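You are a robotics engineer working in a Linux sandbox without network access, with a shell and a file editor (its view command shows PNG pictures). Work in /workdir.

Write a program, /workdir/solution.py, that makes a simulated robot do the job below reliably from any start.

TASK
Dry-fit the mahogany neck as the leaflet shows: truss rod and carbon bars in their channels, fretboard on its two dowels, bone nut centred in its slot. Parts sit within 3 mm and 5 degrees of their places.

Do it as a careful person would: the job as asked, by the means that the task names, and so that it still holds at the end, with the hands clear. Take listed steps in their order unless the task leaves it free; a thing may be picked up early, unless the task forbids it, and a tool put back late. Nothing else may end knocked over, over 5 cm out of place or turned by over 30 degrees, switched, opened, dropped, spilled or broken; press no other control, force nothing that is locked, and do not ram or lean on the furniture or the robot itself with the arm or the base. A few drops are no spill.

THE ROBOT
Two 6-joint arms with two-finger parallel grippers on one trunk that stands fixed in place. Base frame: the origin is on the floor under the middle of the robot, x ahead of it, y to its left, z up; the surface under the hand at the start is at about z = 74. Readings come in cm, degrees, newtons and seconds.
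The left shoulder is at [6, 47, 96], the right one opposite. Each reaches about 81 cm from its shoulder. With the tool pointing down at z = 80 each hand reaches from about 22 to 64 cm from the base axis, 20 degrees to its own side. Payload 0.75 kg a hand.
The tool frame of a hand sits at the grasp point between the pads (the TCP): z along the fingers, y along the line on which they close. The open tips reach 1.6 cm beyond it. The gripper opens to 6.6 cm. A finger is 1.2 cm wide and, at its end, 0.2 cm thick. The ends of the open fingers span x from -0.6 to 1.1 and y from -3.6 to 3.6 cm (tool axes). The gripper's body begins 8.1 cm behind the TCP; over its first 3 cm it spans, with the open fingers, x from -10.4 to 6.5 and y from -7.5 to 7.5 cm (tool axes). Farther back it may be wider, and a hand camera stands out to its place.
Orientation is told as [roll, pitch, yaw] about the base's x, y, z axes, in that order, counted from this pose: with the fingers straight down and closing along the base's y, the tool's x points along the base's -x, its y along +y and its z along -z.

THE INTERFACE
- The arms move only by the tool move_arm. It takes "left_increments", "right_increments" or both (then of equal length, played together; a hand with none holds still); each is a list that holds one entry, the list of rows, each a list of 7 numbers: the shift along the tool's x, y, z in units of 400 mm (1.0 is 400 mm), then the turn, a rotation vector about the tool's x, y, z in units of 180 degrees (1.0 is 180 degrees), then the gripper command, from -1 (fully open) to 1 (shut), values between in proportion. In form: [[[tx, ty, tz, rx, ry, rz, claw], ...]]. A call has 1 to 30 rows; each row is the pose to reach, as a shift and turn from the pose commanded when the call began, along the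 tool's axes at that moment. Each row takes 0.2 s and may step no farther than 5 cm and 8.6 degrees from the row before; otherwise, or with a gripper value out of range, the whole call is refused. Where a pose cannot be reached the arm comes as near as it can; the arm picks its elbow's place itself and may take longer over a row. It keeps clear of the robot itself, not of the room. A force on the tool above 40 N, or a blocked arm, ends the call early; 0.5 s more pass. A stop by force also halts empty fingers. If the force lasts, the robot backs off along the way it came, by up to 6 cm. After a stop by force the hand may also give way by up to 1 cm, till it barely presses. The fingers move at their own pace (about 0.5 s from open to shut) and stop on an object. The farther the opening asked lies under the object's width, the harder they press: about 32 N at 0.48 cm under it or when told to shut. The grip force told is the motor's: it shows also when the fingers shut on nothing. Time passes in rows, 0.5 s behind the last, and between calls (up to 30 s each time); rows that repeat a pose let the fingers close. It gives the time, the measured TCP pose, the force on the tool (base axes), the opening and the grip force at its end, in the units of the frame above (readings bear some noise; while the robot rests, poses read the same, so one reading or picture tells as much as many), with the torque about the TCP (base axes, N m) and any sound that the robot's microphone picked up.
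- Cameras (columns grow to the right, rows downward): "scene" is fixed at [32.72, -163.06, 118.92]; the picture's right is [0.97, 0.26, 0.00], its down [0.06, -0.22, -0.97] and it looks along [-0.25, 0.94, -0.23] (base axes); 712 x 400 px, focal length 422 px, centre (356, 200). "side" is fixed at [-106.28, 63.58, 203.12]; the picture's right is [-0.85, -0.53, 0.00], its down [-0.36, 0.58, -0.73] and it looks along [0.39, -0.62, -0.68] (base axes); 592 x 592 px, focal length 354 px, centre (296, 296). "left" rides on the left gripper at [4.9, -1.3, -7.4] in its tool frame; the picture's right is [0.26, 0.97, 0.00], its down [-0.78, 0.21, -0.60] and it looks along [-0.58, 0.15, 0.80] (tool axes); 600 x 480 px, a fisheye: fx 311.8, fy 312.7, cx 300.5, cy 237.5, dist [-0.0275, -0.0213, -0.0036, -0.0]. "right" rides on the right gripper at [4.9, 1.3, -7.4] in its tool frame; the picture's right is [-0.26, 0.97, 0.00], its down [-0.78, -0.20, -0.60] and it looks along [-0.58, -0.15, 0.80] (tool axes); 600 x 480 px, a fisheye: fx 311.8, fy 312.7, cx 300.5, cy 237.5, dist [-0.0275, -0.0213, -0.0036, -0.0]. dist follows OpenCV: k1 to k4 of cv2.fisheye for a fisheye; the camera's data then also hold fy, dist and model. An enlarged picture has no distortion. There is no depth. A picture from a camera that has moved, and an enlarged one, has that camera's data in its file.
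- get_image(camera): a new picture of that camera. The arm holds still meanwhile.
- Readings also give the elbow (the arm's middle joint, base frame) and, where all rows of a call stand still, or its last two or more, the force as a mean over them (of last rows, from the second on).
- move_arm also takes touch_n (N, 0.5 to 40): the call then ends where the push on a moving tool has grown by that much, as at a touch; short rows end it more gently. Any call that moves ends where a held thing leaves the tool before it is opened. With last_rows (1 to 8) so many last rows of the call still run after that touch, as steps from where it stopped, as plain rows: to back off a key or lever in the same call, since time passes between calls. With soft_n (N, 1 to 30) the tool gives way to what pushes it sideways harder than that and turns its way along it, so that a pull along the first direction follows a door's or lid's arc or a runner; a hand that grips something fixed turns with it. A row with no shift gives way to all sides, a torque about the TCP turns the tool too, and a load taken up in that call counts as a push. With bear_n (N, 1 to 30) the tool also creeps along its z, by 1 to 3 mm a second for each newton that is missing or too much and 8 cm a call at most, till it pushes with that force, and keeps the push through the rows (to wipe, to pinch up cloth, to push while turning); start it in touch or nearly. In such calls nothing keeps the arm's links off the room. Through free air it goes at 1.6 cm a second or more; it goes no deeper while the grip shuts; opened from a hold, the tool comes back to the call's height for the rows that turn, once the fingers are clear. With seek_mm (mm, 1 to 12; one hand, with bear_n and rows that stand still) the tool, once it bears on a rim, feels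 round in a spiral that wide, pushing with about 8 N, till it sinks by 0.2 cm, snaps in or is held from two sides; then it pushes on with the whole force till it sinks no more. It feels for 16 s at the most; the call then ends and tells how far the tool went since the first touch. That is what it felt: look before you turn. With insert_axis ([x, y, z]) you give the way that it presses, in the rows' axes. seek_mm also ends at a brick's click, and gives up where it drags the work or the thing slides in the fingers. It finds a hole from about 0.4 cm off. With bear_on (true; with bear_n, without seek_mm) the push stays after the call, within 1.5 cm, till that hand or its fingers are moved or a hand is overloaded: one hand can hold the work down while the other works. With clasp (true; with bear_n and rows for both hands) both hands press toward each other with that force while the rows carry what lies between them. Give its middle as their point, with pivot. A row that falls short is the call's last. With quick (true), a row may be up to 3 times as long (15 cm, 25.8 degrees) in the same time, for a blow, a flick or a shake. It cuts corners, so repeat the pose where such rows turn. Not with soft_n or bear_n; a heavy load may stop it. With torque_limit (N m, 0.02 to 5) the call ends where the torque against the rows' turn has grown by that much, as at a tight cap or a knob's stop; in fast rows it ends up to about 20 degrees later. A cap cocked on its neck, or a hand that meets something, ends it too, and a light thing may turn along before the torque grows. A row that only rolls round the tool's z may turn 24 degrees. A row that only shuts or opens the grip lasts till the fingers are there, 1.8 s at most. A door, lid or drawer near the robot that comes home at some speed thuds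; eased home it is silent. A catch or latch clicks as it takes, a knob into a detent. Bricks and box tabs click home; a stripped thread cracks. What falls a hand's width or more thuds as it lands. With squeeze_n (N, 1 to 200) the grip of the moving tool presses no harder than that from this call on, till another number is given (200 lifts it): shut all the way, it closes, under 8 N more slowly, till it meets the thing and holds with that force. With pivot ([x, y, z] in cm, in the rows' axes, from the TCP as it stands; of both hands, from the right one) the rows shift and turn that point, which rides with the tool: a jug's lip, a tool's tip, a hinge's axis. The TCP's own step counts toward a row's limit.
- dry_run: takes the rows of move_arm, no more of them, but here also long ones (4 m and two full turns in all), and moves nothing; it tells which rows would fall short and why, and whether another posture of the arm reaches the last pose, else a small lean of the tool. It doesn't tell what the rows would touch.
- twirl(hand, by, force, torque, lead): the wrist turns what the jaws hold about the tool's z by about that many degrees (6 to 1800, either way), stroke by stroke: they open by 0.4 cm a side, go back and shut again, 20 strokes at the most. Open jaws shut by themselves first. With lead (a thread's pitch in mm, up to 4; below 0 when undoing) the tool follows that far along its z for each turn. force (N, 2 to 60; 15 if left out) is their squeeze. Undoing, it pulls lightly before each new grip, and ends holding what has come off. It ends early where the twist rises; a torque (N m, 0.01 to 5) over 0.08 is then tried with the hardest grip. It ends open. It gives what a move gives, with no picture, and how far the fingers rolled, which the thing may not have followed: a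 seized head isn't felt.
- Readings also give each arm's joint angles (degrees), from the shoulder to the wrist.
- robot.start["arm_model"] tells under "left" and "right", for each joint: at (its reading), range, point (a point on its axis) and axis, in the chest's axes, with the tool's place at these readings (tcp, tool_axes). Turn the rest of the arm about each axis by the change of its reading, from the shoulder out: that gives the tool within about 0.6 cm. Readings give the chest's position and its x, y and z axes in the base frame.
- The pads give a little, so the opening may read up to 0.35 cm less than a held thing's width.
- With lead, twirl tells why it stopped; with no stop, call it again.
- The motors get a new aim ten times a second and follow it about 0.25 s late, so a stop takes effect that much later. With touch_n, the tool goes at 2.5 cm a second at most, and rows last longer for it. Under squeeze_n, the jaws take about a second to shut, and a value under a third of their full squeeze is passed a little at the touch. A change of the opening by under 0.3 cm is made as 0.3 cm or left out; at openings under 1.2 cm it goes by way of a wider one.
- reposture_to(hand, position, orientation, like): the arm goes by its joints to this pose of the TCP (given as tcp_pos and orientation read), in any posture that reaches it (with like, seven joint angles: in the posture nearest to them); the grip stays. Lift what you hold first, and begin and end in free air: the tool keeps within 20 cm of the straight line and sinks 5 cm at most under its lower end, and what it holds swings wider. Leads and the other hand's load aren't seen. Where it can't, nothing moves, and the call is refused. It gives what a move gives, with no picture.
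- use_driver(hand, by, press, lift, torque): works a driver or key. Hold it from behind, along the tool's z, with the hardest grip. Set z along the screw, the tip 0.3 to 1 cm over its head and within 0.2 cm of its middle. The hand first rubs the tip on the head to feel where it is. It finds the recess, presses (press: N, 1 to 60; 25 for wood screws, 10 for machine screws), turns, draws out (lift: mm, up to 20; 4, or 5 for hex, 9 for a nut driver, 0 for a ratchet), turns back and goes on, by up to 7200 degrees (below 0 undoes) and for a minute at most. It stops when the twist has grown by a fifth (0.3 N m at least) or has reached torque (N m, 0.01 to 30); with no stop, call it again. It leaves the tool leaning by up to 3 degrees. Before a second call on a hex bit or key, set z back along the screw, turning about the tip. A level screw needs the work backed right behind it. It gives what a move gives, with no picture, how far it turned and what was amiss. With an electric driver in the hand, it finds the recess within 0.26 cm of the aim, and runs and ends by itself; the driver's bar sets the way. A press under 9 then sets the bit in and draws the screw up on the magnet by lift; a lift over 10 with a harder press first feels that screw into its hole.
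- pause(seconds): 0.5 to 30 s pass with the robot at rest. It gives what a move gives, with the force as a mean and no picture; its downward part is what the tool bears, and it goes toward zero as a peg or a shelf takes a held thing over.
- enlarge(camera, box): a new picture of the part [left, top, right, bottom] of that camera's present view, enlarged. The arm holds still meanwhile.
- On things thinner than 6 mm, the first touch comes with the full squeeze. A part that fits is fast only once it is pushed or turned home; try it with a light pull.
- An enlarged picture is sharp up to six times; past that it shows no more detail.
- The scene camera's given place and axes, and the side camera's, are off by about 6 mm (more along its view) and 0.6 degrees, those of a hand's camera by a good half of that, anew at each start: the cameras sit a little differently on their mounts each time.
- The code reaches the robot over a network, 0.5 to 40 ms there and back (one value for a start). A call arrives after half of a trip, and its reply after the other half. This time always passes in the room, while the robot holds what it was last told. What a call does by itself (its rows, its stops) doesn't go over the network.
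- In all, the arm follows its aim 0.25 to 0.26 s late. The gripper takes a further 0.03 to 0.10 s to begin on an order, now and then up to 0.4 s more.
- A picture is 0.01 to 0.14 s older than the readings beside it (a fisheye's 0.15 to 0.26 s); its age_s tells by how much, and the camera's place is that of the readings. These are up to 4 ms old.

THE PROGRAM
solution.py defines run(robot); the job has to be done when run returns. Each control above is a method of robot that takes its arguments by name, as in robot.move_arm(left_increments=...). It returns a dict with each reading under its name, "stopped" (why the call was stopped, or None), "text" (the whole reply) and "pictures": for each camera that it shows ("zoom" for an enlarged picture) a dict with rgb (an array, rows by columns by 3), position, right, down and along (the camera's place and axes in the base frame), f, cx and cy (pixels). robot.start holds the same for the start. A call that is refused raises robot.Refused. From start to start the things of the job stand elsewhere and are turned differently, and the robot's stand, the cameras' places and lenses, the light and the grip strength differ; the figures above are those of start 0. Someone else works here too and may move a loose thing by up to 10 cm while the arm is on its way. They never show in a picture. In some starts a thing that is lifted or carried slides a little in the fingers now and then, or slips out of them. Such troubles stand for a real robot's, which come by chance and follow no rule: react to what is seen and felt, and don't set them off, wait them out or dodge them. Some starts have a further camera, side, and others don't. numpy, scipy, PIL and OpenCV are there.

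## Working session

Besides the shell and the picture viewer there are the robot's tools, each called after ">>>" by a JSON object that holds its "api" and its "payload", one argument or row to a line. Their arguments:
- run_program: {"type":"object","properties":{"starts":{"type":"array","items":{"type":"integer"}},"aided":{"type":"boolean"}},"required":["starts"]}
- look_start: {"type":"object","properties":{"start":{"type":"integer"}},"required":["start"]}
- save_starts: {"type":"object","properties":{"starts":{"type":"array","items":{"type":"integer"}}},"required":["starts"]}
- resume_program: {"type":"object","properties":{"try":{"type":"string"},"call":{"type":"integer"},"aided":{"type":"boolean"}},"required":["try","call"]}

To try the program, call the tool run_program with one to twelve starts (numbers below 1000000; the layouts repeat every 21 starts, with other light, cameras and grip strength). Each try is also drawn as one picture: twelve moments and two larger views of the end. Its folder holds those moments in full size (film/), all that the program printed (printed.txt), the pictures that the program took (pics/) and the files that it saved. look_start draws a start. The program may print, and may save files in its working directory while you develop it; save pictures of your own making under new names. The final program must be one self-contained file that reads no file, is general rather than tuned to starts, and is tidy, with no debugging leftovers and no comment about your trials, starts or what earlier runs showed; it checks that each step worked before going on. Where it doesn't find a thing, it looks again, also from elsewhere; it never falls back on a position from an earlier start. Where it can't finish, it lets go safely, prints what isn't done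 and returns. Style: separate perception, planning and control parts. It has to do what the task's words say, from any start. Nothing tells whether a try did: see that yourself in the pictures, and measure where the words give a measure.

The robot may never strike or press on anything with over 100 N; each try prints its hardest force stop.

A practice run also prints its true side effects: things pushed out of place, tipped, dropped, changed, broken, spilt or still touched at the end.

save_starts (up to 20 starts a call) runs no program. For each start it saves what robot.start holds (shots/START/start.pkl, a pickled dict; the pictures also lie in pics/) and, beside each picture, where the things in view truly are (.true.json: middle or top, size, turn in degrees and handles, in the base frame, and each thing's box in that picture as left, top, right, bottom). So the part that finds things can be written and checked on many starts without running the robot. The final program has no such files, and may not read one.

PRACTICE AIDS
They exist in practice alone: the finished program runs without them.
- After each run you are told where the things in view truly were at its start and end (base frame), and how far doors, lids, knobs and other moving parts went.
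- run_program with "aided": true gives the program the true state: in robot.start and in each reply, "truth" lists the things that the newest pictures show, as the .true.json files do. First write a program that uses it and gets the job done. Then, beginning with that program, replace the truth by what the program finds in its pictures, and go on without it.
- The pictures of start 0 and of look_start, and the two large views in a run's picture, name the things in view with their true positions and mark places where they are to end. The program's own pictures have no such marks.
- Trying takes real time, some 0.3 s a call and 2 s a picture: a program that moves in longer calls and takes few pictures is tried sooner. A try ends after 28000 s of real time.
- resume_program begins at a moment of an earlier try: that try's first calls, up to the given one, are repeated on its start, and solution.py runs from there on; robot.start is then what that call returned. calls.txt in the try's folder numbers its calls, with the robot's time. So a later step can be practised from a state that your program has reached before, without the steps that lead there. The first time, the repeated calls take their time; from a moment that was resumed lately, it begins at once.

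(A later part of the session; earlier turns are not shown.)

```bash
cd /workdir; cat src/25_parts.py src/30_perception.py
```

```text
# ======================================================================================================
# The parts: where each belongs, how it can lie, and how it can be gripped
# ======================================================================================================
UPRIGHT, HALF_TURN, UPSIDE_DOWN = np.eye(3), turn(np.pi, Z), turn(np.pi, Y)
POINTING_DOWN = np.array([[0, 1, 0], [1, 0, 0], [0, 0, -1.0]])
GRASP = np.dtype([("tool", float, (4, 4)), ("width", float), ("cost", float)])


def signed(*values):
    return (0, *values, *np.negative(values))


def pinches(shape, headings, depth, pitches, offsets=(0,), rolls=(0,), skews=(0,), corner=1.0, cost=0.0, lever=1.0):
    """Grasps from above, in the part's frame.

    The pads close along x turned by the heading. A point of the tips' edge, from their middle (corner 0)
    to their lower corner (1), lies so deep under the part's top and so far along y from its centre.
    """
    table = np.array(list(itertools.product(headings, pitches, rolls, skews, offsets)), float)
    heading, pitch, roll, skew = table[:, :4].T * DEG
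    rotation = turn(heading, Z) @ POINTING_DOWN @ turn(roll, X) @ turn(skew, Z) @ turn(pitch, Y)
    centres, solid = table[:, 4:] * Y, shape.solids[0]
    slopes = rotation[..., 1] * (1, 1, 0) @ solid.planes[:, :3].T
    width = 2 * (-solid.heights(centres) / np.maximum(slopes, 1e-6)).min(axis=1)
    edge = TIP - np.outer(np.clip(rotation[:, 2, 0] * 4, -1, 1), X) * corner * np.ptp(TIP_X) / 2
    height = shape.size[2] / 2 - depth - width / 2 * abs(np.sin(roll))
    grasps = np.zeros(len(table), GRASP)
    grasps["tool"] = pose(centres + np.outer(height, Z) - dot(rotation, edge[:, None]), rotation)
    grasps["width"] = width + 1.2 * abs(np.sin(skew))
    grasps["cost"] = cost + pitch ** 2 + (roll / 0.14) ** 2 + (skew / 0.25) ** 2 + (table[:, 4] / lever) ** 2
    return grasps[grasps["width"] < FULL_OPENING - 0.35]


@dataclass(eq=False)
class Kind:
    """A kind of part. It sinks so deep into its seat, and gets in if its marks are within their slack."""
    name: str
    shape: Shape
    goals: list
    seat: float
    marks: list
    slack: list
    grasps: np.ndarray
    symmetries: np.ndarray
    attitudes: tuple
    yaws: np.ndarray
    tilts: np.ndarray

    @property
    def long(self):
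        return self.shape.size.max() > 10

    @property
    def doubt(self):
        """How far off a guess of its pose may be."""
        return spread(0.3, 1.0 if self.long else 5.0)

    @property
    def slips(self):
        """Twists in the part's frame by which it may have slid from where it is expected."""
        if self.long:
            steps = itertools.product(signed(0.7, 1.4, 2.1), signed(2, 4, 7))
            twists = [(0, along, 0, pitch * DEG, 0, 0) for along, pitch in steps]
        else:
            twists = [(0, along, 0, pitch * DEG, 0, 0) for along, pitch in itertools.product(signed(0.6), signed(15, 30))]
        return sorted(twists, key=lambda twist: abs(twist[1]) + abs(twist[3]) * self.shape.size.max() / 2)[1:]

    @property
    def spots(self):
        """The points that are worth a close look."""
        return np.array(self.marks[:2] if self.long else [(0, 0, 0)], float)


def part_kinds():
    """The parts in the leaflet's order."""
    pitches, alone, slight = signed(10, 20, 30, 38, 45, 50), pose()[None], np.arange(-4, 4.1, 0.5)
    rod = Kind("truss rod", ROD, [pose((0, ROD_CHANNEL_END - 0.12 - 21.4, NECK_TOP - 0.45))], 0.9,
               [(0, -18.4, -0.45), (0, 21.4, -0.45)], [(0.03, 0.07, 0.12)] * 2,
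               pinches(ROD, (0, 180), 0.48, pitches, signed(1, 2, 3), signed(4, 8), lever=2.5),
               alone, (UPRIGHT,), np.arange(360), slight)
    bar = Kind("carbon bar", BAR, [pose((x, np.mean(BAR_CHANNEL_Y), NECK_TOP - 0.3)) for x in (BAR_CHANNEL_X, -BAR_CHANNEL_X)],
               0.6, [(0, -18, -0.3), (0, 18, -0.3)], [(0.03, 0.05, 0.1)] * 2,
               pinches(BAR, (0, 180), 0.34, pitches, signed(2, 4, 6, 8, 10), signed(4, 8), lever=8),
               alone, (UPRIGHT,), np.arange(-90, 90), slight)
    rolled = pose(rotation=np.concatenate([turn(np.arange(0, 360, 10) * DEG, Z) @ end for end in (UPRIGHT, UPSIDE_DOWN)]))
    dowel = Kind("dowel", DOWEL, [pose((*hole, NECK_TOP - 0.3)) for hole in DOWEL_HOLES], 1.2,
                 [(0, 0, -0.9), (0, 0, 0.9)], [(0.03, 0.03, 0.12), (0.07, 0.07, 0.12)],
                 np.concatenate([pinches(DOWEL, [0], 0.6, signed(10, 20, 30, 38, 45, 50, 55), corner=0.5),
                                 pinches(DOWEL, [0], 0.35, (-50, -45, -40, 40, 45, 50), corner=-0.4, cost=1.5)]),
                 rolled, (UPRIGHT, turn(np.pi / 2, X)), np.arange(0, 180, 20), np.zeros(1))
    board = Kind("fretboard", BOARD, [pose((0, BOARD_Y, NECK_TOP + 0.3))], 0.6,
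                 [*((x, y - BOARD_Y, -0.3) for x, y in DOWEL_HOLES), (-2.5, 0, -0.3)],
                 [(0.04, 0.04, 0.1), (0.04, 0.04, 0.1), (0.2, 0.2, 0.1)],
                 pinches(BOARD, (0, 180), 0.5, pitches, signed(1, 2, 3), signed(3, 7, 11, 15), signed(6, 12, 18, 24), lever=2),
                 alone, (UPRIGHT,), np.arange(360), np.zeros(1))
    turned = pose(rotation=np.array([UPRIGHT, HALF_TURN, UPSIDE_DOWN, HALF_TURN @ UPSIDE_DOWN]))
    nut = Kind("nut", NUT, [pose((0, np.mean(NUT_SLOT), NECK_TOP + 0.3), turn(np.pi / 2, Z))], 0.3,
               [(0, -2.15, -0.6), (0, 2.15, -0.6), (0, 0, 0.6)], [(0.08, 0.035, 0.08)] * 2 + [(0.15, 0.06, 0.1)],
               np.concatenate([pinches(NUT, [0], 0.4, (*pitches, 54, -54), signed(0.8, 1.5), signed(4, 8, 12), lever=2),
                               pinches(NUT, [90], 0.35, pitches, corner=0.6, cost=1.5),
                               pinches(NUT, [90], 0.5, (-45, 45), corner=-0.4, cost=2.5)]),
               turned, (UPRIGHT, turn(np.pi / 2, Y)), np.arange(0, 180, 5), np.arange(-40, 41, 5))
    return rod, bar, dowel, board, nut


KINDS = ROD_KIND, BAR_KIND, DOWEL_KIND, BOARD_KIND, NUT_KIND = part_kinds()


@dataclass(eq=False)
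class Part:
    """A part, with its pose as far as known, its pose in the tool frame while held, and its goal once seated."""
    kind: Kind
    place: np.ndarray = None
    hold: np.ndarray = None
    goal: np.ndarray = None

    @property
    def shape(self):
        return self.kind.shape
# ======================================================================================================
# Perception: fits the models' edges to pictures, and searches pictures for the neck and the parts
# ======================================================================================================
class View:
    """One picture, with its lens, its camera's place and the bodies that hide something in it."""

    def __init__(self, picture):
        self.picture = picture
        self.height, self.width = picture["rgb"].shape[:2]
        self.focal = picture["f"]
        self.reported = frame(picture["position"], picture["right"], picture["down"], picture["along"])
        self.place = self.reported
        self.q = None
        self.fingers = []
        self.screens = []

    @property
    def eye(self):
        return origin(self.place)

    def pixels(self, points):
        local = (points - self.eye) @ self.place[:3, :3]
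        lens = self.picture
        if lens.get("model") == "fisheye":
            radius = np.maximum(norm(local[..., :2]), 1e-9)
            angle = np.arctan2(radius, local[..., 2])
            bent = angle * np.polyval([*lens["dist"][::-1], 1], np.minimum(angle, 1.2) ** 2)
            flat = local[..., :2] * (bent / radius)[..., None] * (lens["f"], lens["fy"])
        else:
            flat = local[..., :2] / np.maximum(local[..., 2:], 1e-3) * lens["f"]
        return flat + (lens["cx"] - 0.5, lens["cy"] - 0.5)

    def shows(self, points, margin=4):
        """Tells which points lie in the picture and behind neither a finger nor another body."""
        pixels = self.pixels(points)
        seen = np.all((pixels > margin) & (pixels < (self.width - margin, self.height - margin)), axis=-1)
        seen &= unit(points - self.eye) @ self.place[:3, 2] > 0.55
        for finger in self.fingers:
            seen[seen] = ~finger.at(self.place).hides(self.eye, points[seen], 0.05)
        for solid in self.screens:
            seen[seen] = ~solid.hides(self.eye, points[seen], -0.05)
        return seen

    def colours(self, pixels, blur=0.6):
        image = cv2.GaussianBlur(self.picture["rgb"].astype(np.float32), (0, 0), blur)
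        grid = pixels.reshape(len(pixels), -1, 2).astype(np.float32)
        colours = cv2.remap(image, grid, None, cv2.INTER_LINEAR, borderMode=cv2.BORDER_REPLICATE)
        return colours.reshape(*pixels.shape[:-1], 3)


def log_colour(colours):
    return np.log(colours + 15)


def placed(edges, place):
    moved = edges.copy()
    moved["point"] = carry(place, edges["point"])
    for name in ("tangent", "inward", "faces"):
        moved[name] = edges[name] @ place[:3, :3].T
    return moved


def visible_edges(view, shape, place, gap=9):
    """The samples of a shape that a view should show, thinned to about so many pixels apart."""
    eye = point(inverse(place), view.eye)
    edges = shape.edges[shape.edges["spacing"] * view.focal >= gap * norm(shape.edges["point"] - eye)]
    sight = unit(edges["point"] - eye)
    facing = dot(edges["faces"], sight[:, None]) < 0
    edges = edges[(facing[:, 0] != facing[:, 1]) & (abs(dot(sight, edges["tangent"])) < 0.97)]
    edges = edges[view.shows(carry(place, edges["point"]))]
    for solid in shape.solids:
        edges = edges[~solid.hides(eye, edges["point"], -0.04)]
    return edges


@dataclass
class Matches:
    """Model points, each with the plane through the camera and the picture edge found for it."""
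    points: np.ndarray
    eyes: np.ndarray
    normals: np.ndarray
    pixel: np.ndarray
    found: np.ndarray
    crosswise: np.ndarray

    def misses(self, place):
        return dot(carry(place, self.points) - self.eyes, self.normals)


def match_edges(view, shape, place, reach):
    """Looks for the picture's edge within reach (cm) to either side of each visible sample."""
    local = visible_edges(view, shape, place)
    if len(local) == 0:
        return None
    edges = placed(local, place)
    points, sight = edges["point"], edges["point"] - view.eye
    across = unit(np.cross(sight, edges["tangent"]))
    across *= np.where(dot(across, edges["inward"]) < 0, -1, 1)[:, None]
    pixels = view.pixels(points)
    pixel = norm(sight) / view.focal
    slope = (view.pixels(points + pixel[:, None] * across) - pixels)
    span = np.clip(reach / pixel, 2.5, 60)
    step = max(0.6, span.max() / 30)
    offsets = step * np.arange(-int(span.max() / step) - 5, int(span.max() / step) + 6)
    profile = view.colours(pixels[:, None] + offsets[:, None] * slope[:, None], max(0.6, step))
    change = gaussian_filter1d(log_colour(profile), 1.7, axis=1, order=1) * 5
    strength = np.where(edges["contrast"].any(axis=1)[:, None], dot(change, edges["contrast"][:, None]),
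                        0.6 * norm(change))
    peaks = (strength >= np.roll(strength, 1, 1)) & (strength > np.roll(strength, -1, 1)) & (strength > 0.07)
    peaks &= abs(offsets) <= span[:, None]
    merit = peaks * np.sqrt(abs(strength)) * np.exp(-(offsets / span[:, None]) ** 2)
    rows, best = np.arange(len(points))[:, None], merit.argmax(axis=1).clip(5, len(offsets) - 6)[:, None]
    window = best + np.arange(-4, 5)
    rise = gaussian_filter1d(profile, 1.0, axis=1, order=1)
    weight = np.maximum(dot(rise[rows, window], rise[rows, best]), 0) ** 2 + 1e-9
    offset = dot(weight, offsets[window]) / weight.sum(axis=1)
    normals = unit(np.cross(sight + (offset * pixel)[:, None] * across, edges["tangent"]))
    return Matches(local["point"], np.tile(view.eye, (len(points), 1)), normals, pixel, peaks.any(axis=1),
                   abs(local["tangent"] @ shape.axis) < 0.7)


@dataclass
class Fit:
    """A pose, what the pictures tell about it (for twists about the pivot), and how well they bear it out."""
    place: np.ndarray
    information: np.ndarray
    support: float = 0.0
    count: int = 0
    cross_support: float = 0.0
    cross_count: int = 0

    @property
    def quality(self):
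        """The share of edges that fit, lowered where the few edges across the shape's length do not."""
        return min(self.support, (self.cross_support * self.cross_count + 4) / (self.cross_count + 4) + 0.1)


def fit_shape(views, shape, guess, doubt, reaches, pivot=None):
    """Moves a shape from its guessed pose onto the pictures' edges, searching ever nearer.

    The doubt is the guess's six standard deviations or its covariance.
    """
    pivot = origin(guess) if pivot is None else pivot
    prior = np.diag(doubt ** -2.0) if doubt.ndim == 1 else np.linalg.inv(doubt)
    place = guess
    for reach in reaches:
        groups = list(filter(None, (match_edges(view, shape, place, reach) for view in views)))
        if not groups:
            return Fit(guess, 0 * prior)
        matches = Matches(*(np.concatenate(column) for column in zip(*(vars(group).values() for group in groups))))
        noise, cross = np.hypot(0.4 * matches.pixel, 0.012), matches.crosswise
        share = np.minimum(0.5, 40 / np.where(cross, cross.sum(), (~cross).sum()))
        for shrink in (0.6, 0.4, 0.25, 0.2):
            misses = matches.misses(place)
            weights = matches.found * share / (np.maximum(noise, reach * shrink) ** 2 + misses ** 2)
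            slopes = np.hstack([matches.normals, np.cross(carry(place, matches.points) - pivot, matches.normals)])
            information = slopes.T @ (weights[:, None] * slopes)
            pull = slopes.T @ (weights * misses) + prior @ twist_between(guess, place, pivot)
            place = twisted(place, -np.linalg.solve(information + prior, pull), pivot)
    close = matches.found & (abs(matches.misses(place)) < 3 * noise)
    return Fit(place, information, close.mean(), len(close), close[cross].sum() / max(cross.sum(), 1), cross.sum())


def narrowing(reach):
    """Search widths that shrink from the given one."""
    return [*np.geomspace(reach, 0.06, int(np.log(reach / 0.06) / 0.5) + 2), 0.06]


def plane_grid(xs, ys, z, cell):
    x, y = np.meshgrid(np.arange(*xs, cell), np.arange(*ys, cell), indexing="ij")
    return np.stack([x, y, np.full_like(x, z)], axis=-1)


def search_neck(view, guess, shift, yaws, pitches, cell):
    """Correlates the neck's edges with a picture laid flat; returns the neck's pose as that view has it."""
    eye, camera = point(inverse(guess), view.eye), view.place
    view.place = inverse(guess) @ camera
    edges = NECK.edges[NECK.edges["spacing"] >= cell]
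    facing = dot(edges["faces"], (edges["point"] - eye)[:, None]) < 0
    edges = edges[(facing[:, 0] != facing[:, 1]) & ~NECK.solids[1].hides(eye, edges["point"], -0.04)]
    flat = eye + (edges["point"] - eye) * ((NECK_TOP - eye[2]) / (edges["point"][:, 2:] - eye[2]))
    low, high = flat.min(axis=0)[:2] - cell, flat.max(axis=0)[:2] + cell
    template = np.zeros((*np.ceil((high - low) / cell).astype(int), 2), np.float32)
    np.add.at(template, tuple(np.round((flat[:, :2] - low) / cell).astype(int).T),
              unit(edges["inward"][:, :2]) * (1, 3) * np.sign(edges["contrast"][:, :1]))
    grid = plane_grid((low[0] - shift, high[0] + shift), (low[1] - shift, high[1] + shift), NECK_TOP, cell)
    clear = finger_free(view).astype(np.float32)
    start, best = view.place, (-np.inf, None)
    for yaw, pitch in itertools.product(yaws, pitches):
        view.place = twisted(start, (0, 0, 0, pitch * DEG, 0, yaw * DEG), eye)
        pixels = view.pixels(grid).astype(np.float32)
        light = cv2.GaussianBlur(log_colour(view.colours(pixels)) @ np.float32(LIGHT), (0, 0), 1.2)
        slope = np.stack(np.gradient(light), axis=-1)
        slope *= (cv2.remap(clear, pixels, None, cv2.INTER_NEAREST) / (norm(slope) + 0.03))[..., None]
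        _, score, _, corner = cv2.minMaxLoc(cv2.matchTemplate(slope, template, cv2.TM_CCORR))
        if score > best[0]:
            best = score, shifted(view.place, (shift - corner[1] * cell, shift - corner[0] * cell, 0))
    view.place = camera
    return camera @ inverse(best[1])


def finger_free(view):
    """A mask of the picture that is 0 on the hand's own fingers and at the dark rim of the lens."""
    dark = (cv2.GaussianBlur(view.picture["rgb"], (0, 0), 1.5).max(axis=2) < 80).astype(np.uint8)
    disc = cv2.getStructuringElement(cv2.MORPH_ELLIPSE, (19, 19))
    large = cv2.dilate(cv2.morphologyEx(dark, cv2.MORPH_OPEN, disc), disc) & dark
    return 1 - cv2.dilate(large, np.ones((9, 9), np.uint8))


def ramp(values, low, high):
    return np.clip((values - low) / (high - low), 0, 1)


def on_bench(points, margin):
    return (points[..., 0] > BENCH_X[0] + margin) & (points[..., 1] < BENCH_Y[1] - margin)


def colour_classes(view):
    """How black, azure, white and brown each pixel is, judged against the bench's wood; None if that is not seen."""
    bench = plane_grid((BENCH_X[0] + 1, 16), (BENCH_Y[0] + 1, BENCH_Y[1] - 1), 0, 0.7).reshape(-1, 3)
    bench = bench[view.shows(bench)]
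    if len(bench) < 60:
        return None
    wood = np.median(log_colour(view.colours(view.pixels(bench)[None]))[0], axis=0)
    colour = log_colour(cv2.GaussianBlur(view.picture["rgb"].astype(np.float32), (0, 0), 0.7)) - wood
    light, cool = colour[..., 0], colour[..., 2] - colour[..., 0]
    neutral = ramp(cool, 0.95, 0.75)
    return np.stack([ramp(light, -0.45, -0.8) * ramp(cool, -0.05, 0.15) * neutral, ramp(cool, 0.7, 1.0),
                     ramp(cool, 0.1, 0.24) * ramp(light, -0.6, -0.4) * neutral, ramp(cool, -0.06, -0.18)], axis=-1)


class Chart:
    """The space just above the bench in cells, each with the share of views that see a colour there."""
    CELL, LEVEL = 0.2, 0.4
    LOW, HIGH = np.array([-25, -40, 0.2]), np.array([27, 38, 5.1])

    def __init__(self, views, sticks=()):
        """The sticks, given by their two ends, are left out of every picture."""
        coarse = plane_grid(*np.transpose([self.LOW[:2] + 0.5, self.HIGH[:2]]), 0, 1.0)
        self.levels = np.arange(self.LOW[2], self.HIGH[2], self.LEVEL)
        size = (5 * coarse.shape[1], 5 * coarse.shape[0])
        sums = np.zeros((len(self.levels), *size[::-1], 4), np.float32)
        self.cover = np.zeros(sums.shape[:-1], np.float32)
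        for view in views:
            classes, clear = colour_classes(view), finger_free(view).astype(np.float32)
            for spot in (spot for ends in sticks for spot in np.linspace(*ends, 90)):
                if unit(spot - view.eye) @ view.place[:3, 2] > 0.5:
                    radius = 0.62 * view.focal / ((spot - view.eye) @ view.place[:3, 2]) + 1.5
                    cv2.circle(clear, view.pixels(spot).round().astype(int).tolist(), int(radius), 0, -1)
            for level, z in enumerate(self.levels if classes is not None else ()):
                points = coarse + z * Z
                weight = ramp(norm(points - view.eye) ** 2 / view.focal / (view.eye[2] - z), 0.26, 0.12)
                weight *= on_bench(view.eye + (points - view.eye) * view.eye[2] / (view.eye[2] - z), 0.4)
                weight[weight > 0] *= view.shows(points[weight > 0])
                pixels = cv2.resize(view.pixels(points).astype(np.float32), size)
                weight = cv2.resize(weight.astype(np.float32), size) * cv2.remap(clear, pixels, None, cv2.INTER_NEAREST)
                sums[level] += cv2.remap(classes.astype(np.float32), pixels, None, cv2.INTER_LINEAR) * weight[..., None]
                self.cover[level] += weight
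        self.shares = sums / (self.cover[..., None] + 0.6)

    def scores(self, marks, places):
        """How well the colours bear out a shape at each of many poses."""
        cells = (carry(places, marks[:, :3]) - self.LOW) / (self.CELL, self.CELL, self.LEVEL) - (0.5, 0.5, 0)
        index = [cells[..., 2].clip(0), cells[..., 0], cells[..., 1], np.broadcast_to(marks[:, 3], cells.shape[:-1])]
        return map_coordinates(self.shares, index, order=1) @ marks[:, 4]

    def peaks(self, marks, yaws, count):
        """The best (x, y, yaw) for probes, on the chart as seen from above."""
        flat = self.shares.max(axis=0)
        best, best_yaw = np.full(flat.shape[:2], -1.0), np.zeros(flat.shape[:2])
        for yaw in yaws:
            cells = np.round((marks[:, :3] @ turn(yaw, Z).T)[:, :2] / self.CELL).astype(int)
            half, score = abs(cells).max(axis=0), 0
            for colour in np.unique(marks[:, 3]):
                kernel, chosen = np.zeros(2 * half + 1, np.float32), marks[:, 3] == colour
                np.add.at(kernel, tuple((cells[chosen] + half).T), marks[chosen, 4])
                score = score + cv2.filter2D(flat[..., int(colour)], -1, kernel, borderType=cv2.BORDER_CONSTANT)
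            best_yaw[score > best] = yaw
            best = np.maximum(best, score)
        cells = np.argwhere(best == maximum_filter(best, 7))
        cells = cells[np.argsort(-best[tuple(cells.T)])[:count]]
        return [(*(self.LOW[:2] + (cell + 0.5) * self.CELL), best_yaw[tuple(cell)]) for cell in cells]

    def search(self, shape, attitudes, yaws, tilts, count, solids):
        """Likely poses of a shape that rests on the bench or on one of the solids, as (score, pose), the best first."""
        found = []
        for attitude in attitudes:
            marks = shape.probes.copy()
            marks[:, :3] = marks[:, :3] @ attitude.T
            for x, y, yaw in self.peaks(marks, yaws * DEG, count):
                turned = turn(yaw, Z) @ turn(np.array(tilts) * DEG, X) @ attitude
                lowest = carry(pose(rotation=turned), shape.corners)[..., 2].min(axis=-1)
                lifts = np.arange(0, NECK_TOP + 0.7, 0.1)[:, None] - lowest
                places = pose((x, y, 0) + lifts[..., None] * Z, turned).reshape(-1, 4, 4)
                scores = self.scores(shape.probes, places)
                resting = (i for i in np.argsort(-scores)[:30] if rests_on(shape, places[i], solids))
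                found += [(scores[i], places[i]) for i in itertools.islice(resting, 1)]
        return sorted(found, key=lambda entry: -entry[0])

    def erase(self, solid):
        """Forgets the colours under and around a solid."""
        cells = plane_grid(*np.transpose([self.LOW[:2] + self.CELL / 2, self.HIGH[:2]]), self.LOW[2], self.CELL)
        self.shares[:, solid.distance(cells) < 1] = 0

    def leaflet(self):
        """The leaflet as an obstacle, from the large white patch behind the neck; None if there is none."""
        white = (self.shares[0, ..., WHITE] > 0.45).astype(np.uint8)
        white[:int((8 - self.LOW[0]) / self.CELL)] = 0
        count, labels, boxes, _ = cv2.connectedComponentsWithStats(cv2.morphologyEx(white, cv2.MORPH_OPEN, np.ones((7, 7))))
        if count < 2 or boxes[1:, cv2.CC_STAT_WIDTH].max() * self.CELL < 15:
            return None
        patch = labels == 1 + boxes[1:, cv2.CC_STAT_WIDTH].argmax()
        columns = np.flatnonzero(patch.any(axis=0))
        xs, ys = (self.LOW[:2] + np.column_stack([patch.argmax(axis=0)[columns], columns]) * self.CELL).T
        slope, offset = siegelslopes(xs, ys)
        return leaflet_solid(np.array([(offset + slope * y, y, 0) for y in ys[[0, -1]]]))


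def rests_on(shape, place, solids):
    """Tells whether a shape touches the bench or a solid and sticks in none."""
    return -0.35 < clearance(carry(place, shape.wires), [BENCH, *solids]) < 0.3


def near_views(views, shape, place, count=12):
    """The views that show a shape most sharply."""
    points = carry(place, shape.wires[::max(1, len(shape.wires) // 40)])
    worth = [view.shows(points).mean() * view.focal / norm(view.eye - origin(place)) for view in views]
    return [views[i] for i in np.argsort(worth)[::-1][:count] if worth[i] > 0]
```

```bash
cd /workdir; cat src/40_calibration.py src/50_planning.py src/60_control.py
```

```text
# ======================================================================================================
# Calibration: the arms' kinematics, and how the true pose of a hand follows from its readings
# ======================================================================================================
JOINTS = [0, 1, 3, 4, 5, 6]


class Linkage:
    """The ideal kinematics of an arm with a spherical wrist, in the base frame."""

    def __init__(self, model, chest):
        points, axes = np.array(model["point"])[JOINTS] + chest, np.array(model["axis"])[JOINTS]
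        tool = frame(np.array(model["tcp"]) + chest, *model["tool_axes"])
        self.shoulder, self.crank = points[1], 0.0
        self.upper, self.fore, self.hand = norm(np.diff([*points[[1, 2, 4]], origin(tool)], axis=0))
        q = self.inverse(tool)
        self.signs = np.sign(dot(self.chain(q)[2], axes))
        self.crank = q[1] - self.signs[1] * model["at"][1] * DEG

    def chain(self, q):
        """The tool's pose, and a point on and the direction of each joint's axis."""
        swing = turn(q[..., 0], Z)
        forearm = swing @ turn(q[..., 1] + q[..., 2], Y)
        rolled = forearm @ turn(q[..., 3], Z)
        tool = rolled @ turn(q[..., 4], Y) @ turn(q[..., 5], Z)
        elbow = self.shoulder + self.upper * (swing @ turn(q[..., 1] + self.crank, Y))[..., 2]
        wrist = elbow + self.fore * forearm[..., 2]
        points = np.broadcast_arrays(self.shoulder, self.shoulder, elbow, wrist, wrist, wrist)
        axes = swing[..., 2], swing[..., 1], swing[..., 1], forearm[..., 2], rolled[..., 1], tool[..., 2]
        return pose(wrist + self.hand * tool[..., 2], tool), np.stack(points, axis=-2), np.stack(axes, axis=-2)

    def forward(self, q):
        return self.chain(q)[0]

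    def jacobian(self, q):
        tool, points, axes = self.chain(q)
        return np.hstack([np.cross(axes, origin(tool) - points), axes]).T

    def inverse(self, tool):
        """Joint angles with the elbow up and the wrist bent down; a pose too far away gets a straight elbow."""
        way = origin(tool) - self.hand * tool[..., :3, 2] - self.shoulder
        swing = np.arctan2(way[..., 1], way[..., 0])
        cosine = (dot(way, way) - self.upper ** 2 - self.fore ** 2) / (2 * self.upper * self.fore)
        bend = np.arccos(np.clip(cosine, -1, 1))
        lean = np.arctan2(norm(way[..., :2]), way[..., 2])
        lean = lean - np.arctan2(self.fore * np.sin(bend), self.upper + self.fore * cosine.clip(-1, 1))
        rest = turn(-lean - bend, Y) @ turn(-swing, Z) @ tool[..., :3, :3]
        wrist = (np.arctan2(rest[..., 1, 2], rest[..., 0, 2]), np.arccos(rest[..., 2, 2].clip(-1, 1)),
                 np.arctan2(rest[..., 2, 1], -rest[..., 2, 0]))
        return np.stack([swing, lean - self.crank, bend + self.crank, *wrist], axis=-1)


class Calibration:
    """Maps joint readings to the true tool pose in the neck frame, and learns from every look at the neck.

    The model has a base pose, joint offsets, sag under gravity and a tool offset. What it leaves over is
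    interpolated between looks from similar postures.
    """
    PRIOR = np.r_[spread((8, 8, 0.7), (0.4, 0.4, 8)), spread(2.5 * DEG, 2.5), np.array([0.4, 0.4, 2, 2]) * DEG / 40,
                  spread(0.08, 0.15)]
    LOCAL = np.diag(spread(0.05, 0.1) ** 2)
    NOISE = np.diag(spread(0.012, 0.03) ** 2)

    def __init__(self, linkage, base):
        self.linkage, self.base = linkage, base
        self.values, self.covariance = np.zeros(len(self.PRIOR)), np.diag(self.PRIOR ** 2)
        self.postures, self.tools, self.errors, self.weights = np.zeros((0, 6)), [], [], np.zeros((0, 6))

    def mounting(self, values=None):
        values = self.values if values is None else values
        return twisted(self.base, values[:6], point(self.base, self.linkage.shoulder))

    def slack(self, q, values):
        tool, points, axes = self.linkage.chain(q)
        arms = np.cross(axes, point(tool, (0, 0, -10))[..., None, :] - points)[..., 2]
        return values[6:12] - arms * np.r_[0, values[12:16], 0]

    def modelled(self, q, values):
        tool = self.linkage.forward(q + self.slack(q, values))
        return self.mounting(values) @ tool @ twisted(np.eye(4), values[16:], np.zeros(3))

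    def kinship(self, q):
        apart = (q[..., None, :] - self.postures) / (np.array([20, 20, 25, 35, 35, 60]) * DEG)
        return np.exp(-0.5 * dot(apart, apart))

    def tool(self, q):
        tool = self.modelled(q, self.values)
        return twisted(tool, self.kinship(q) @ self.weights @ self.LOCAL, origin(tool))

    def joints(self, tool, rounds=4):
        """The readings at which the tool truly has these poses."""
        back = inverse(self.mounting())
        wanted = self.linkage.inverse(back @ tool)
        q = wanted - self.values[6:12]
        for _ in range(rounds):
            q = q + (wanted - self.linkage.inverse(back @ self.tool(q)) + np.pi) % (2 * np.pi) - np.pi
        return q

    def slopes(self, q):
        tool = self.modelled(q, self.values)
        return np.stack([twist_between(tool, self.modelled(q, self.values + step), origin(tool)) / step.sum()
                         for step in np.diag(self.PRIOR * 1e-3)], axis=-1)

    def doubt(self, q):
        """The covariance of the tool's pose, for twists about the TCP."""
        slopes = self.slopes(q)
        return slopes @ self.covariance @ slopes.T + 2 * self.LOCAL

    def learn(self, q, tool, covariance):
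        self.postures = np.vstack([self.postures, q])
        self.tools.append(tool)
        self.errors.append(covariance + self.NOISE)
        trust = np.linalg.inv(np.kron(self.kinship(self.postures), self.LOCAL) + block_diag(*self.errors))
        for last in (False, False, False, True):
            modelled = self.modelled(self.postures, self.values)
            misses = twist_between(modelled, np.array(self.tools), origin(modelled)).ravel()
            if last:
                self.weights = (trust @ misses).reshape(-1, 6)
                return
            slopes = self.slopes(self.postures).reshape(len(misses), -1)
            self.covariance = np.linalg.inv(slopes.T @ trust @ slopes + np.diag(self.PRIOR ** -2))
            self.values = self.values + self.covariance @ (slopes.T @ trust @ misses - self.values / self.PRIOR ** 2)
# ======================================================================================================
# Planning: postures, clearances, routes, viewpoints and grasps
# ======================================================================================================
FINGER_POINTS = np.vstack([FINGER[0].wires(0.3), FINGER[1].wires(1.2)])
PALM_POINTS = np.vstack([solid.wires(2.0) for solid in (*PALM, LENS_HOUSING)])


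def strain(q):
    """How awkward postures are: about 0 if easy, infinite if out of range or near a singularity."""
    q = q / DEG
    margins = np.stack([100 - abs(q[..., 0]), 68.2 - q[..., 1], q[..., 1] + 40, q[..., 2] - 24, 155 - q[..., 2],
                        120 - abs(q[..., 3]), q[..., 4] - 16, 118 - q[..., 4], 165 - abs(q[..., 5])], axis=-1)
    return np.where(margins.min(axis=-1) > 0, np.exp(-np.maximum(margins, 0) / 6).sum(axis=-1), np.inf)


def gripper_solids(tool, opening):
    return [solid.at(tool) for solid in (*finger_solids(opening), *PALM, LENS_HOUSING)]


def finger_points(opening):
    return np.vstack([carry(place, FINGER_POINTS) for place in finger_places(opening)])


def arm_balls(linkage, q):
    """Balls that enclose an arm: centres in the base frame, and radii."""
    tool, joints, _ = linkage.chain(q)
    links = [joints[..., a, :] * (1 - t) + joints[..., a + 1, :] * t for a in (1, 2) for t in (0.25, 0.5, 0.75, 1)]
    hand = carry(tool, [(0, 0, -15), (0, 4.5, -9.5), (0, -4.5, -9.5), (-7.5, 0, -12), (4, 0, -9), (0, 0, -3)])
    return np.concatenate([np.stack(links, axis=-2), hand], axis=-2), np.r_[[4.5] * 8, 5, 4.5, 4.5, 4, 3.5, 5.5]


def arm_gap(hand, q, other, other_q):
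    (mine, radii), (theirs, _) = arm_balls(hand.linkage, q), arm_balls(other.linkage, other_q)
    return (norm(mine[..., None, :] - theirs) - radii[:, None] - radii).min(axis=(-1, -2))


def home_posture(hand):
    return hand.linkage.inverse(pose((26, 0.85 * hand.linkage.shoulder[1], 100), turn(np.pi, Y)))


def joint_steps(start, end):
    count = int(np.ceil(np.max(abs(end - start) / (np.array([3, 3, 4, 6, 6, 7]) * DEG)))) + 1
    return np.linspace(start, end, count + 1)[1:]


def plan_route(hand, goal, solids, other):
    """Joint readings that lead up, across and down to a tool pose, as low as is safe; None if there are none."""
    start, joints = hand.tool, hand.calibration.joints
    body = np.vstack([finger_points(hand.opening)[::3], PALM_POINTS])
    if hand.held:
        body = np.vstack([body, carry(hand.held.hold, hand.held.shape.wires[::3])])
    slight = norm(twist_between(start, goal, origin(start))[3:]) < 50 * DEG
    for height in (0, 5.5, 7, 9, 12, 16):
        top, over = (shifted(end, Z * max(0, height - carry(end, body)[:, 2].min())) for end in (start, goal))
        if slight:
            across = joints(between(top, over, 3, 6 * DEG))
        else:
            across = joint_steps(joints(top), joints(over))
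        if not np.isfinite(strain(across)).all():
            across = joint_steps(joints(top), joints(over))
        if clearance(carry(hand.calibration.tool(across), body), [BENCH, *solids]) < 1.8:
            continue
        path = np.vstack([joints(between(start, top, 1.2, DEG)), across, joints(between(over, goal, 1.2, DEG))])
        gaps = arm_gap(hand, path, other, other.q)
        if np.isfinite(strain(path[len(path) // 2:])).all() and gaps.min() > min(3.0, gaps[0] - 0.5):
            return path
    return None


def sight_information(eye, shape, place, screens):
    """What a sharp picture from this eye would tell about a shape's pose."""
    edges = placed(shape.edges[shape.edges["spacing"] > 0.03 * shape.size.max()], place)
    facing = dot(edges["faces"], (edges["point"] - eye)[:, None]) < 0
    edges = edges[facing[:, 0] != facing[:, 1]]
    for solid in screens:
        edges = edges[~solid.hides(eye, edges["point"], -0.05)]
    sight = edges["point"] - eye
    across = np.cross(unit(sight), edges["tangent"])
    slopes = np.hstack([across, np.cross(edges["point"] - origin(place), across)]) / (0.003 * norm(sight))[:, None]
    return slopes.T @ slopes


def viewpoints(hand, spot, solids, other, other_postures):
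    """Safe tool poses that show a spot clear of the fingers: (eye, tool pose, effort) for each eye."""
    sights = np.array([turn(around * DEG, Z) @ turn(-up * DEG, Y) @ X
                       for up in (28, 40, 54, 70, 84) for around in range(0, 360, 24 if up < 60 else 60)])
    eyes = np.vstack([spot + distance * sights for distance in (20, 27, 36, 47)])
    ahead = unit(spot - eyes)
    level = unit(np.cross(ahead, Z))
    upright = np.stack([np.cross(level, ahead), level, ahead], axis=-1)
    rotations = upright[:, None] @ turn(np.arange(8) * np.pi / 4, Z) @ turn(14 * DEG, Y)
    tools = pose(eyes[:, None] - rotations @ origin(hand.mount), rotations)
    q = hand.calibration.joints(tools, rounds=0)
    effort = 2 * strain(q) + 0.15 * norm(q - hand.q) + 0.3 * abs(q[..., 3])
    landmarks = carry(inverse(tools), [(0, y, NECK_TOP) for y in (-31, -26, -18, -8, 2, 10, 15, 22, 29)])
    shown = unit(landmarks - origin(hand.mount)) @ hand.mount[:3, 2] > 0.72
    for finger in finger_solids(FULL_OPENING):
        shown &= ~finger.hides(origin(hand.mount), landmarks, 0.2)
    effort += 0.25 * (~shown).sum(axis=-1)
    for other_q in other_postures:
        effort[arm_gap(hand, q, other, other_q) < 6] = np.inf
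    body, found = np.vstack([finger_points(FULL_OPENING)[::12], PALM_POINTS[::3]]), []
    for eye, choices, efforts in zip(eyes, tools, effort):
        tool = choices[efforts.argmin()]
        points = carry(tool, body)
        if efforts.min() < 5 and points[:, 2].min() > 9 and clearance(points, solids) > 2.9:
            found.append((eye, tool, efforts.min()))
    return found


def best_viewpoint(observer, worker, kind, place, solids):
    """The observer's tool pose that best makes up for what the worker's own camera cannot tell about a part."""
    screens = solids + gripper_solids(worker.tool, worker.opening)
    own = sight_information(origin(worker.tool @ worker.mount), kind.shape, place, screens)
    known = 0.2 * own + np.diag(spread(0.3, 4) ** -2)
    slopes = point_slopes(carry(place, kind.marks) - origin(place)) / np.ravel(kind.slack)[:, None]

    def cost(option):
        eye, tool, effort = option
        fingers = [finger.at(tool) for finger in finger_solids(FULL_OPENING)]
        covariance = np.linalg.inv(known + sight_information(eye, kind.shape, place, screens + fingers))
        return effort + 1.5 * np.log(np.trace(slopes @ covariance @ slopes.T)) + norm(eye - origin(place)) / 25

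    options = viewpoints(observer, origin(place), solids, worker, [worker.q])
    return [tool for _, tool, _ in sorted(options, key=cost)[:5]]


def open_width(width):
    return min(FULL_OPENING, width + 1.0)


def way_out(tool):
    """The steepest way up along which the pads keep their distance from what lies between them."""
    return unit(Z - tool[2, 1] * tool[:3, 1])


def finger_room(tool, width, solids):
    """The fingers' least distance from the solids between gripping and letting go."""
    return clearance(carry(tool, np.vstack([finger_points(width), finger_points(open_width(width))])), [BENCH, *solids])


def crowding(tool, width, solids, least):
    """A cost for gripping or letting go at a pose; infinite if the hand has no room there."""
    room, above = finger_room(tool, width, solids), shifted(tool, 2.4 * way_out(tool))
    if room < least or finger_room(above, width, solids) < 0.7 or clearance(carry(tool, PALM_POINTS), [BENCH, *solids]) < 1:
        return np.inf
    return 0.1 / (room + 0.1)


@dataclass
class Transfer:
    """A way to bring a part elsewhere: the hand, the grasp, and the part's equivalent poses that go with it."""
    cost: float = np.inf
    hand: object = None
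    grasp: np.ndarray = None
    start: np.ndarray = None
    goal: np.ndarray = None


def plan_transfer(hands, kind, start, goal, solids, seat, limit=25.0):
    """The cheapest grasp that both takes a part from its start and sinks it far enough into its goal."""
    best, raised = Transfer(limit), max(seat - 0.1, 0.05) * Z
    for hand in hands:
        ends = []
        for place, lift in ((start, 0 * Z), (goal, raised)):
            places = place @ kind.symmetries
            tools = shifted(places @ kind.grasps["tool"][:, None], lift)
            costs = np.full(tools.shape[:2], np.inf)
            steep = tools[..., 2, 2] < -0.52
            costs[steep] = strain(hand.calibration.joints(tools[steep], rounds=1)) + (1 + tools[steep][:, 2, 2])
            ends.append((places, tools, costs))
        bounds = kind.grasps["cost"] + ends[0][2].min(axis=1) + ends[1][2].min(axis=1)
        for index in np.argsort(bounds)[:250]:
            if bounds[index] >= best.cost:
                break
            grasp, chosen = kind.grasps[index], []
            total = grasp["cost"]
            for (places, tools, costs), least in zip(ends, (0.06, 0.02)):
                cheapest = np.inf, None
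                for variant in np.argsort(costs[index]):
                    if total + costs[index, variant] < best.cost and costs[index, variant] < cheapest[0]:
                        cost = costs[index, variant] + crowding(tools[index, variant], grasp["width"], solids, least)
                        cheapest = min(cheapest, (cost, places[variant]), key=lambda entry: entry[0])
                total += cheapest[0]
                chosen.append(cheapest[1])
            if total < best.cost:
                best = Transfer(total, hand, grasp, *chosen)
    return best if best.hand else Transfer()


def release_height(tool, width, solids, most):
    """How far above its pose at the goal the tool has to stop, so that the fingers touch nothing."""
    heights = np.arange(0, most + 0.3, 0.03)
    return next((height for height in heights if finger_room(shifted(tool, height * Z), width, solids) > 0.03), np.inf)
# ======================================================================================================
# Control: moves a hand in spite of its soft, sticky joints, and takes its pictures
# ======================================================================================================
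class Hand:
    """One arm with its gripper and camera."""
    PLAY = np.array([0.22, 0.75, 0.4, 0.2, 0.12, 0.25]) * DEG

    def __init__(self, robot, side):
        start = robot.start
        self.robot, self.side = robot, side
        self.linkage = Linkage(start["arm_model"][side], np.array(start["chest position"]))
        self.calibration = Calibration(self.linkage, np.eye(4))
        self.read(start)
        self.command = self.linkage.forward(self.q)
        self.claw = -1.0
        self.bias = np.array([0, -0.55, 0.2, 0, -0.2, 0]) * DEG
        self.held, self.busy = None, False
        self.told_mount = inverse(self.command) @ View(start["pictures"][side]).reported
        self.mount = self.told_mount

    def read(self, reply):
        """Takes the joint angles from a reply, refined by its finer reading of the pose."""
        side = self.side
        q = np.array(reply[f"{side}_joint angles"])[JOINTS] * DEG * self.linkage.signs
        turned = Rotation.from_euler("xyz", reply[f"{side}_orientation"], degrees=True).as_matrix()
        told, tool = pose(reply[f"{side}_tcp_pos"], turned @ np.diag([-1.0, 1, -1])), self.linkage.forward(q)
        weights = 1 / spread(0.008, 0.04)
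        slopes = np.vstack([self.linkage.jacobian(q) * weights[:, None], np.eye(6) * weights[-1]])
        misses = np.r_[twist_between(tool, told, origin(tool)) * weights, np.zeros(6)]
        self.q = q + np.linalg.lstsq(slopes, misses, rcond=None)[0]
        self.opening, self.squeeze = reply[f"{side}_grip_width"], reply[f"{side}_grasp_force"]

    @property
    def tool(self):
        return self.calibration.tool(self.q)

    def send(self, commands, claws=None):
        """Plays commanded poses (base frame), with rows put in where a step would be too long."""
        rows, last = [], self.command
        for command, claw in zip(commands, [self.claw] * len(commands) if claws is None else claws):
            rows += [(step, claw) for step in between(last, command, 4.5, 8 * DEG)]
            last = command
        for first in range(0, len(rows), 30):
            poses, grips = zip(*rows[first:first + 30])
            steps = inverse(self.command) @ np.array(poses)
            table = np.column_stack([origin(steps) / 40, rotvec(steps[:, :3, :3]) / np.pi, grips])
            reply = self.robot.move_arm(**{f"{self.side}_increments": [table.tolist()]})
            self.command, self.claw = poses[-1], grips[-1]
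            self.read(reply)
            if reply["stopped"] or any("out of reach" in key for key in reply):
                raise Trouble(f"the {self.side} arm stopped: {reply['stopped'] or 'out of reach'}")

    def follow(self, path, free=True):
        """Moves through joint readings, leading each joint by its sag and its friction."""
        commands, last, heading = [], self.q, np.zeros(6)
        for q in path:
            heading = np.clip(heading + (q - last) / (0.15 * DEG), -1, 1)
            commands.append(q + self.bias + heading * self.PLAY)
            last = q
        self.send(self.linkage.forward(np.array(commands)))
        if free:
            self.bias += np.clip(path[-1] - self.q, -DEG, DEG) * 0.7

    def glide(self, goal, step=1.5, pivot=None, free=True):
        """Moves the tool in a straight line."""
        self.follow(self.calibration.joints(between(self.tool, goal, step, 4 * DEG, pivot)), free)

    def rise(self, height, up=Z):
        """Draws the tool back in a straight line, slowly at first, as far as the arm can follow."""
        steps = np.minimum(np.cumsum(np.minimum(0.15 * 2.0 ** np.arange(16), 1.5)), height)
        path = self.calibration.joints(shifted(self.tool, np.outer(np.unique(steps), up)))
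        self.follow(path, free=False)

    def nudge(self, shifts):
        """Plays plain shifts from the present command; unlike turns, they leave the wrist's joints at rest."""
        self.send(shifted(self.command, np.array(shifts) @ self.calibration.mounting()[:3, :3]))

    def settle(self, marks, targets, slack, up=Z, tries=14, first=1):
        """Lands again and again in the same way, correcting its aim, till points of the tool meet their targets."""
        back = self.calibration.mounting()[:3, :3].T
        aside = back.T @ np.cross(Z, unit(origin(self.command) - self.linkage.shoulder))
        path = np.array([rise * up - off * aside for rise, off in
                         ((1.2, 0.1), (2.4, 0.6), (2.4, 0.6), (1.6, 0.3), (0.8, 0), (0.4, 0), (0.2, 0), (0, 0))])
        for attempt in range(tries + 1):
            tool = self.tool
            misses = (targets - carry(tool, marks)) / slack
            self.note("land", attempt, misses * slack)
            if attempt >= first and abs(misses).max() < 1 + 0.08 * attempt:
                return True
            if attempt == tries:
                return False
            slopes = point_slopes(carry(tool, marks) - origin(tool)) / np.ravel(slack)[:, None]
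            damping = np.diag(spread(1.0, 0.25) ** -2)
            twist = np.linalg.solve(slopes.T @ slopes + damping, slopes.T @ misses.ravel())
            twist *= 1 if attempt < 2 or abs(misses).max() > 5 else 0.5
            aim = twisted(self.command, (twist.reshape(2, 3) @ back.T).ravel(), origin(self.command))
            self.send(shifted(aim, path @ back.T))

    def note(self, *what):
        pass

    def rest(self):
        self.send([self.command] * 2)

    def grip(self, opening):
        claw = float(np.clip(1 - 2 * opening / FULL_OPENING, -1, 1))
        if claw != self.claw:
            self.send([self.command] * 4, [claw] * 4)

    def picture(self, box=None):
        """A view, placed by the calibration; with a box, an enlarged one."""
        reply = self.robot.enlarge(camera=self.side, box=box) if box else self.robot.get_image(camera=self.side)
        view = View(reply["pictures"]["zoom" if box else self.side])
        view.q = self.linkage.inverse(view.reported @ inverse(self.told_mount))
        view.fingers = [solid.at(inverse(self.mount)) for solid in finger_solids(self.opening)]
        view.place = self.calibration.tool(view.q) @ self.mount
        return view

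    def zoom(self, wide, spot, radius):
        """Enlarges the part of the wide view that shows so many cm around a spot."""
        half = float(np.clip(radius * wide.focal / norm(spot - wide.eye), 50, 150))
        centre = np.clip(wide.pixels(spot), half, (wide.width - half, wide.height - half))
        return self.picture([*map(float, centre - half), *map(float, centre + half)])
```

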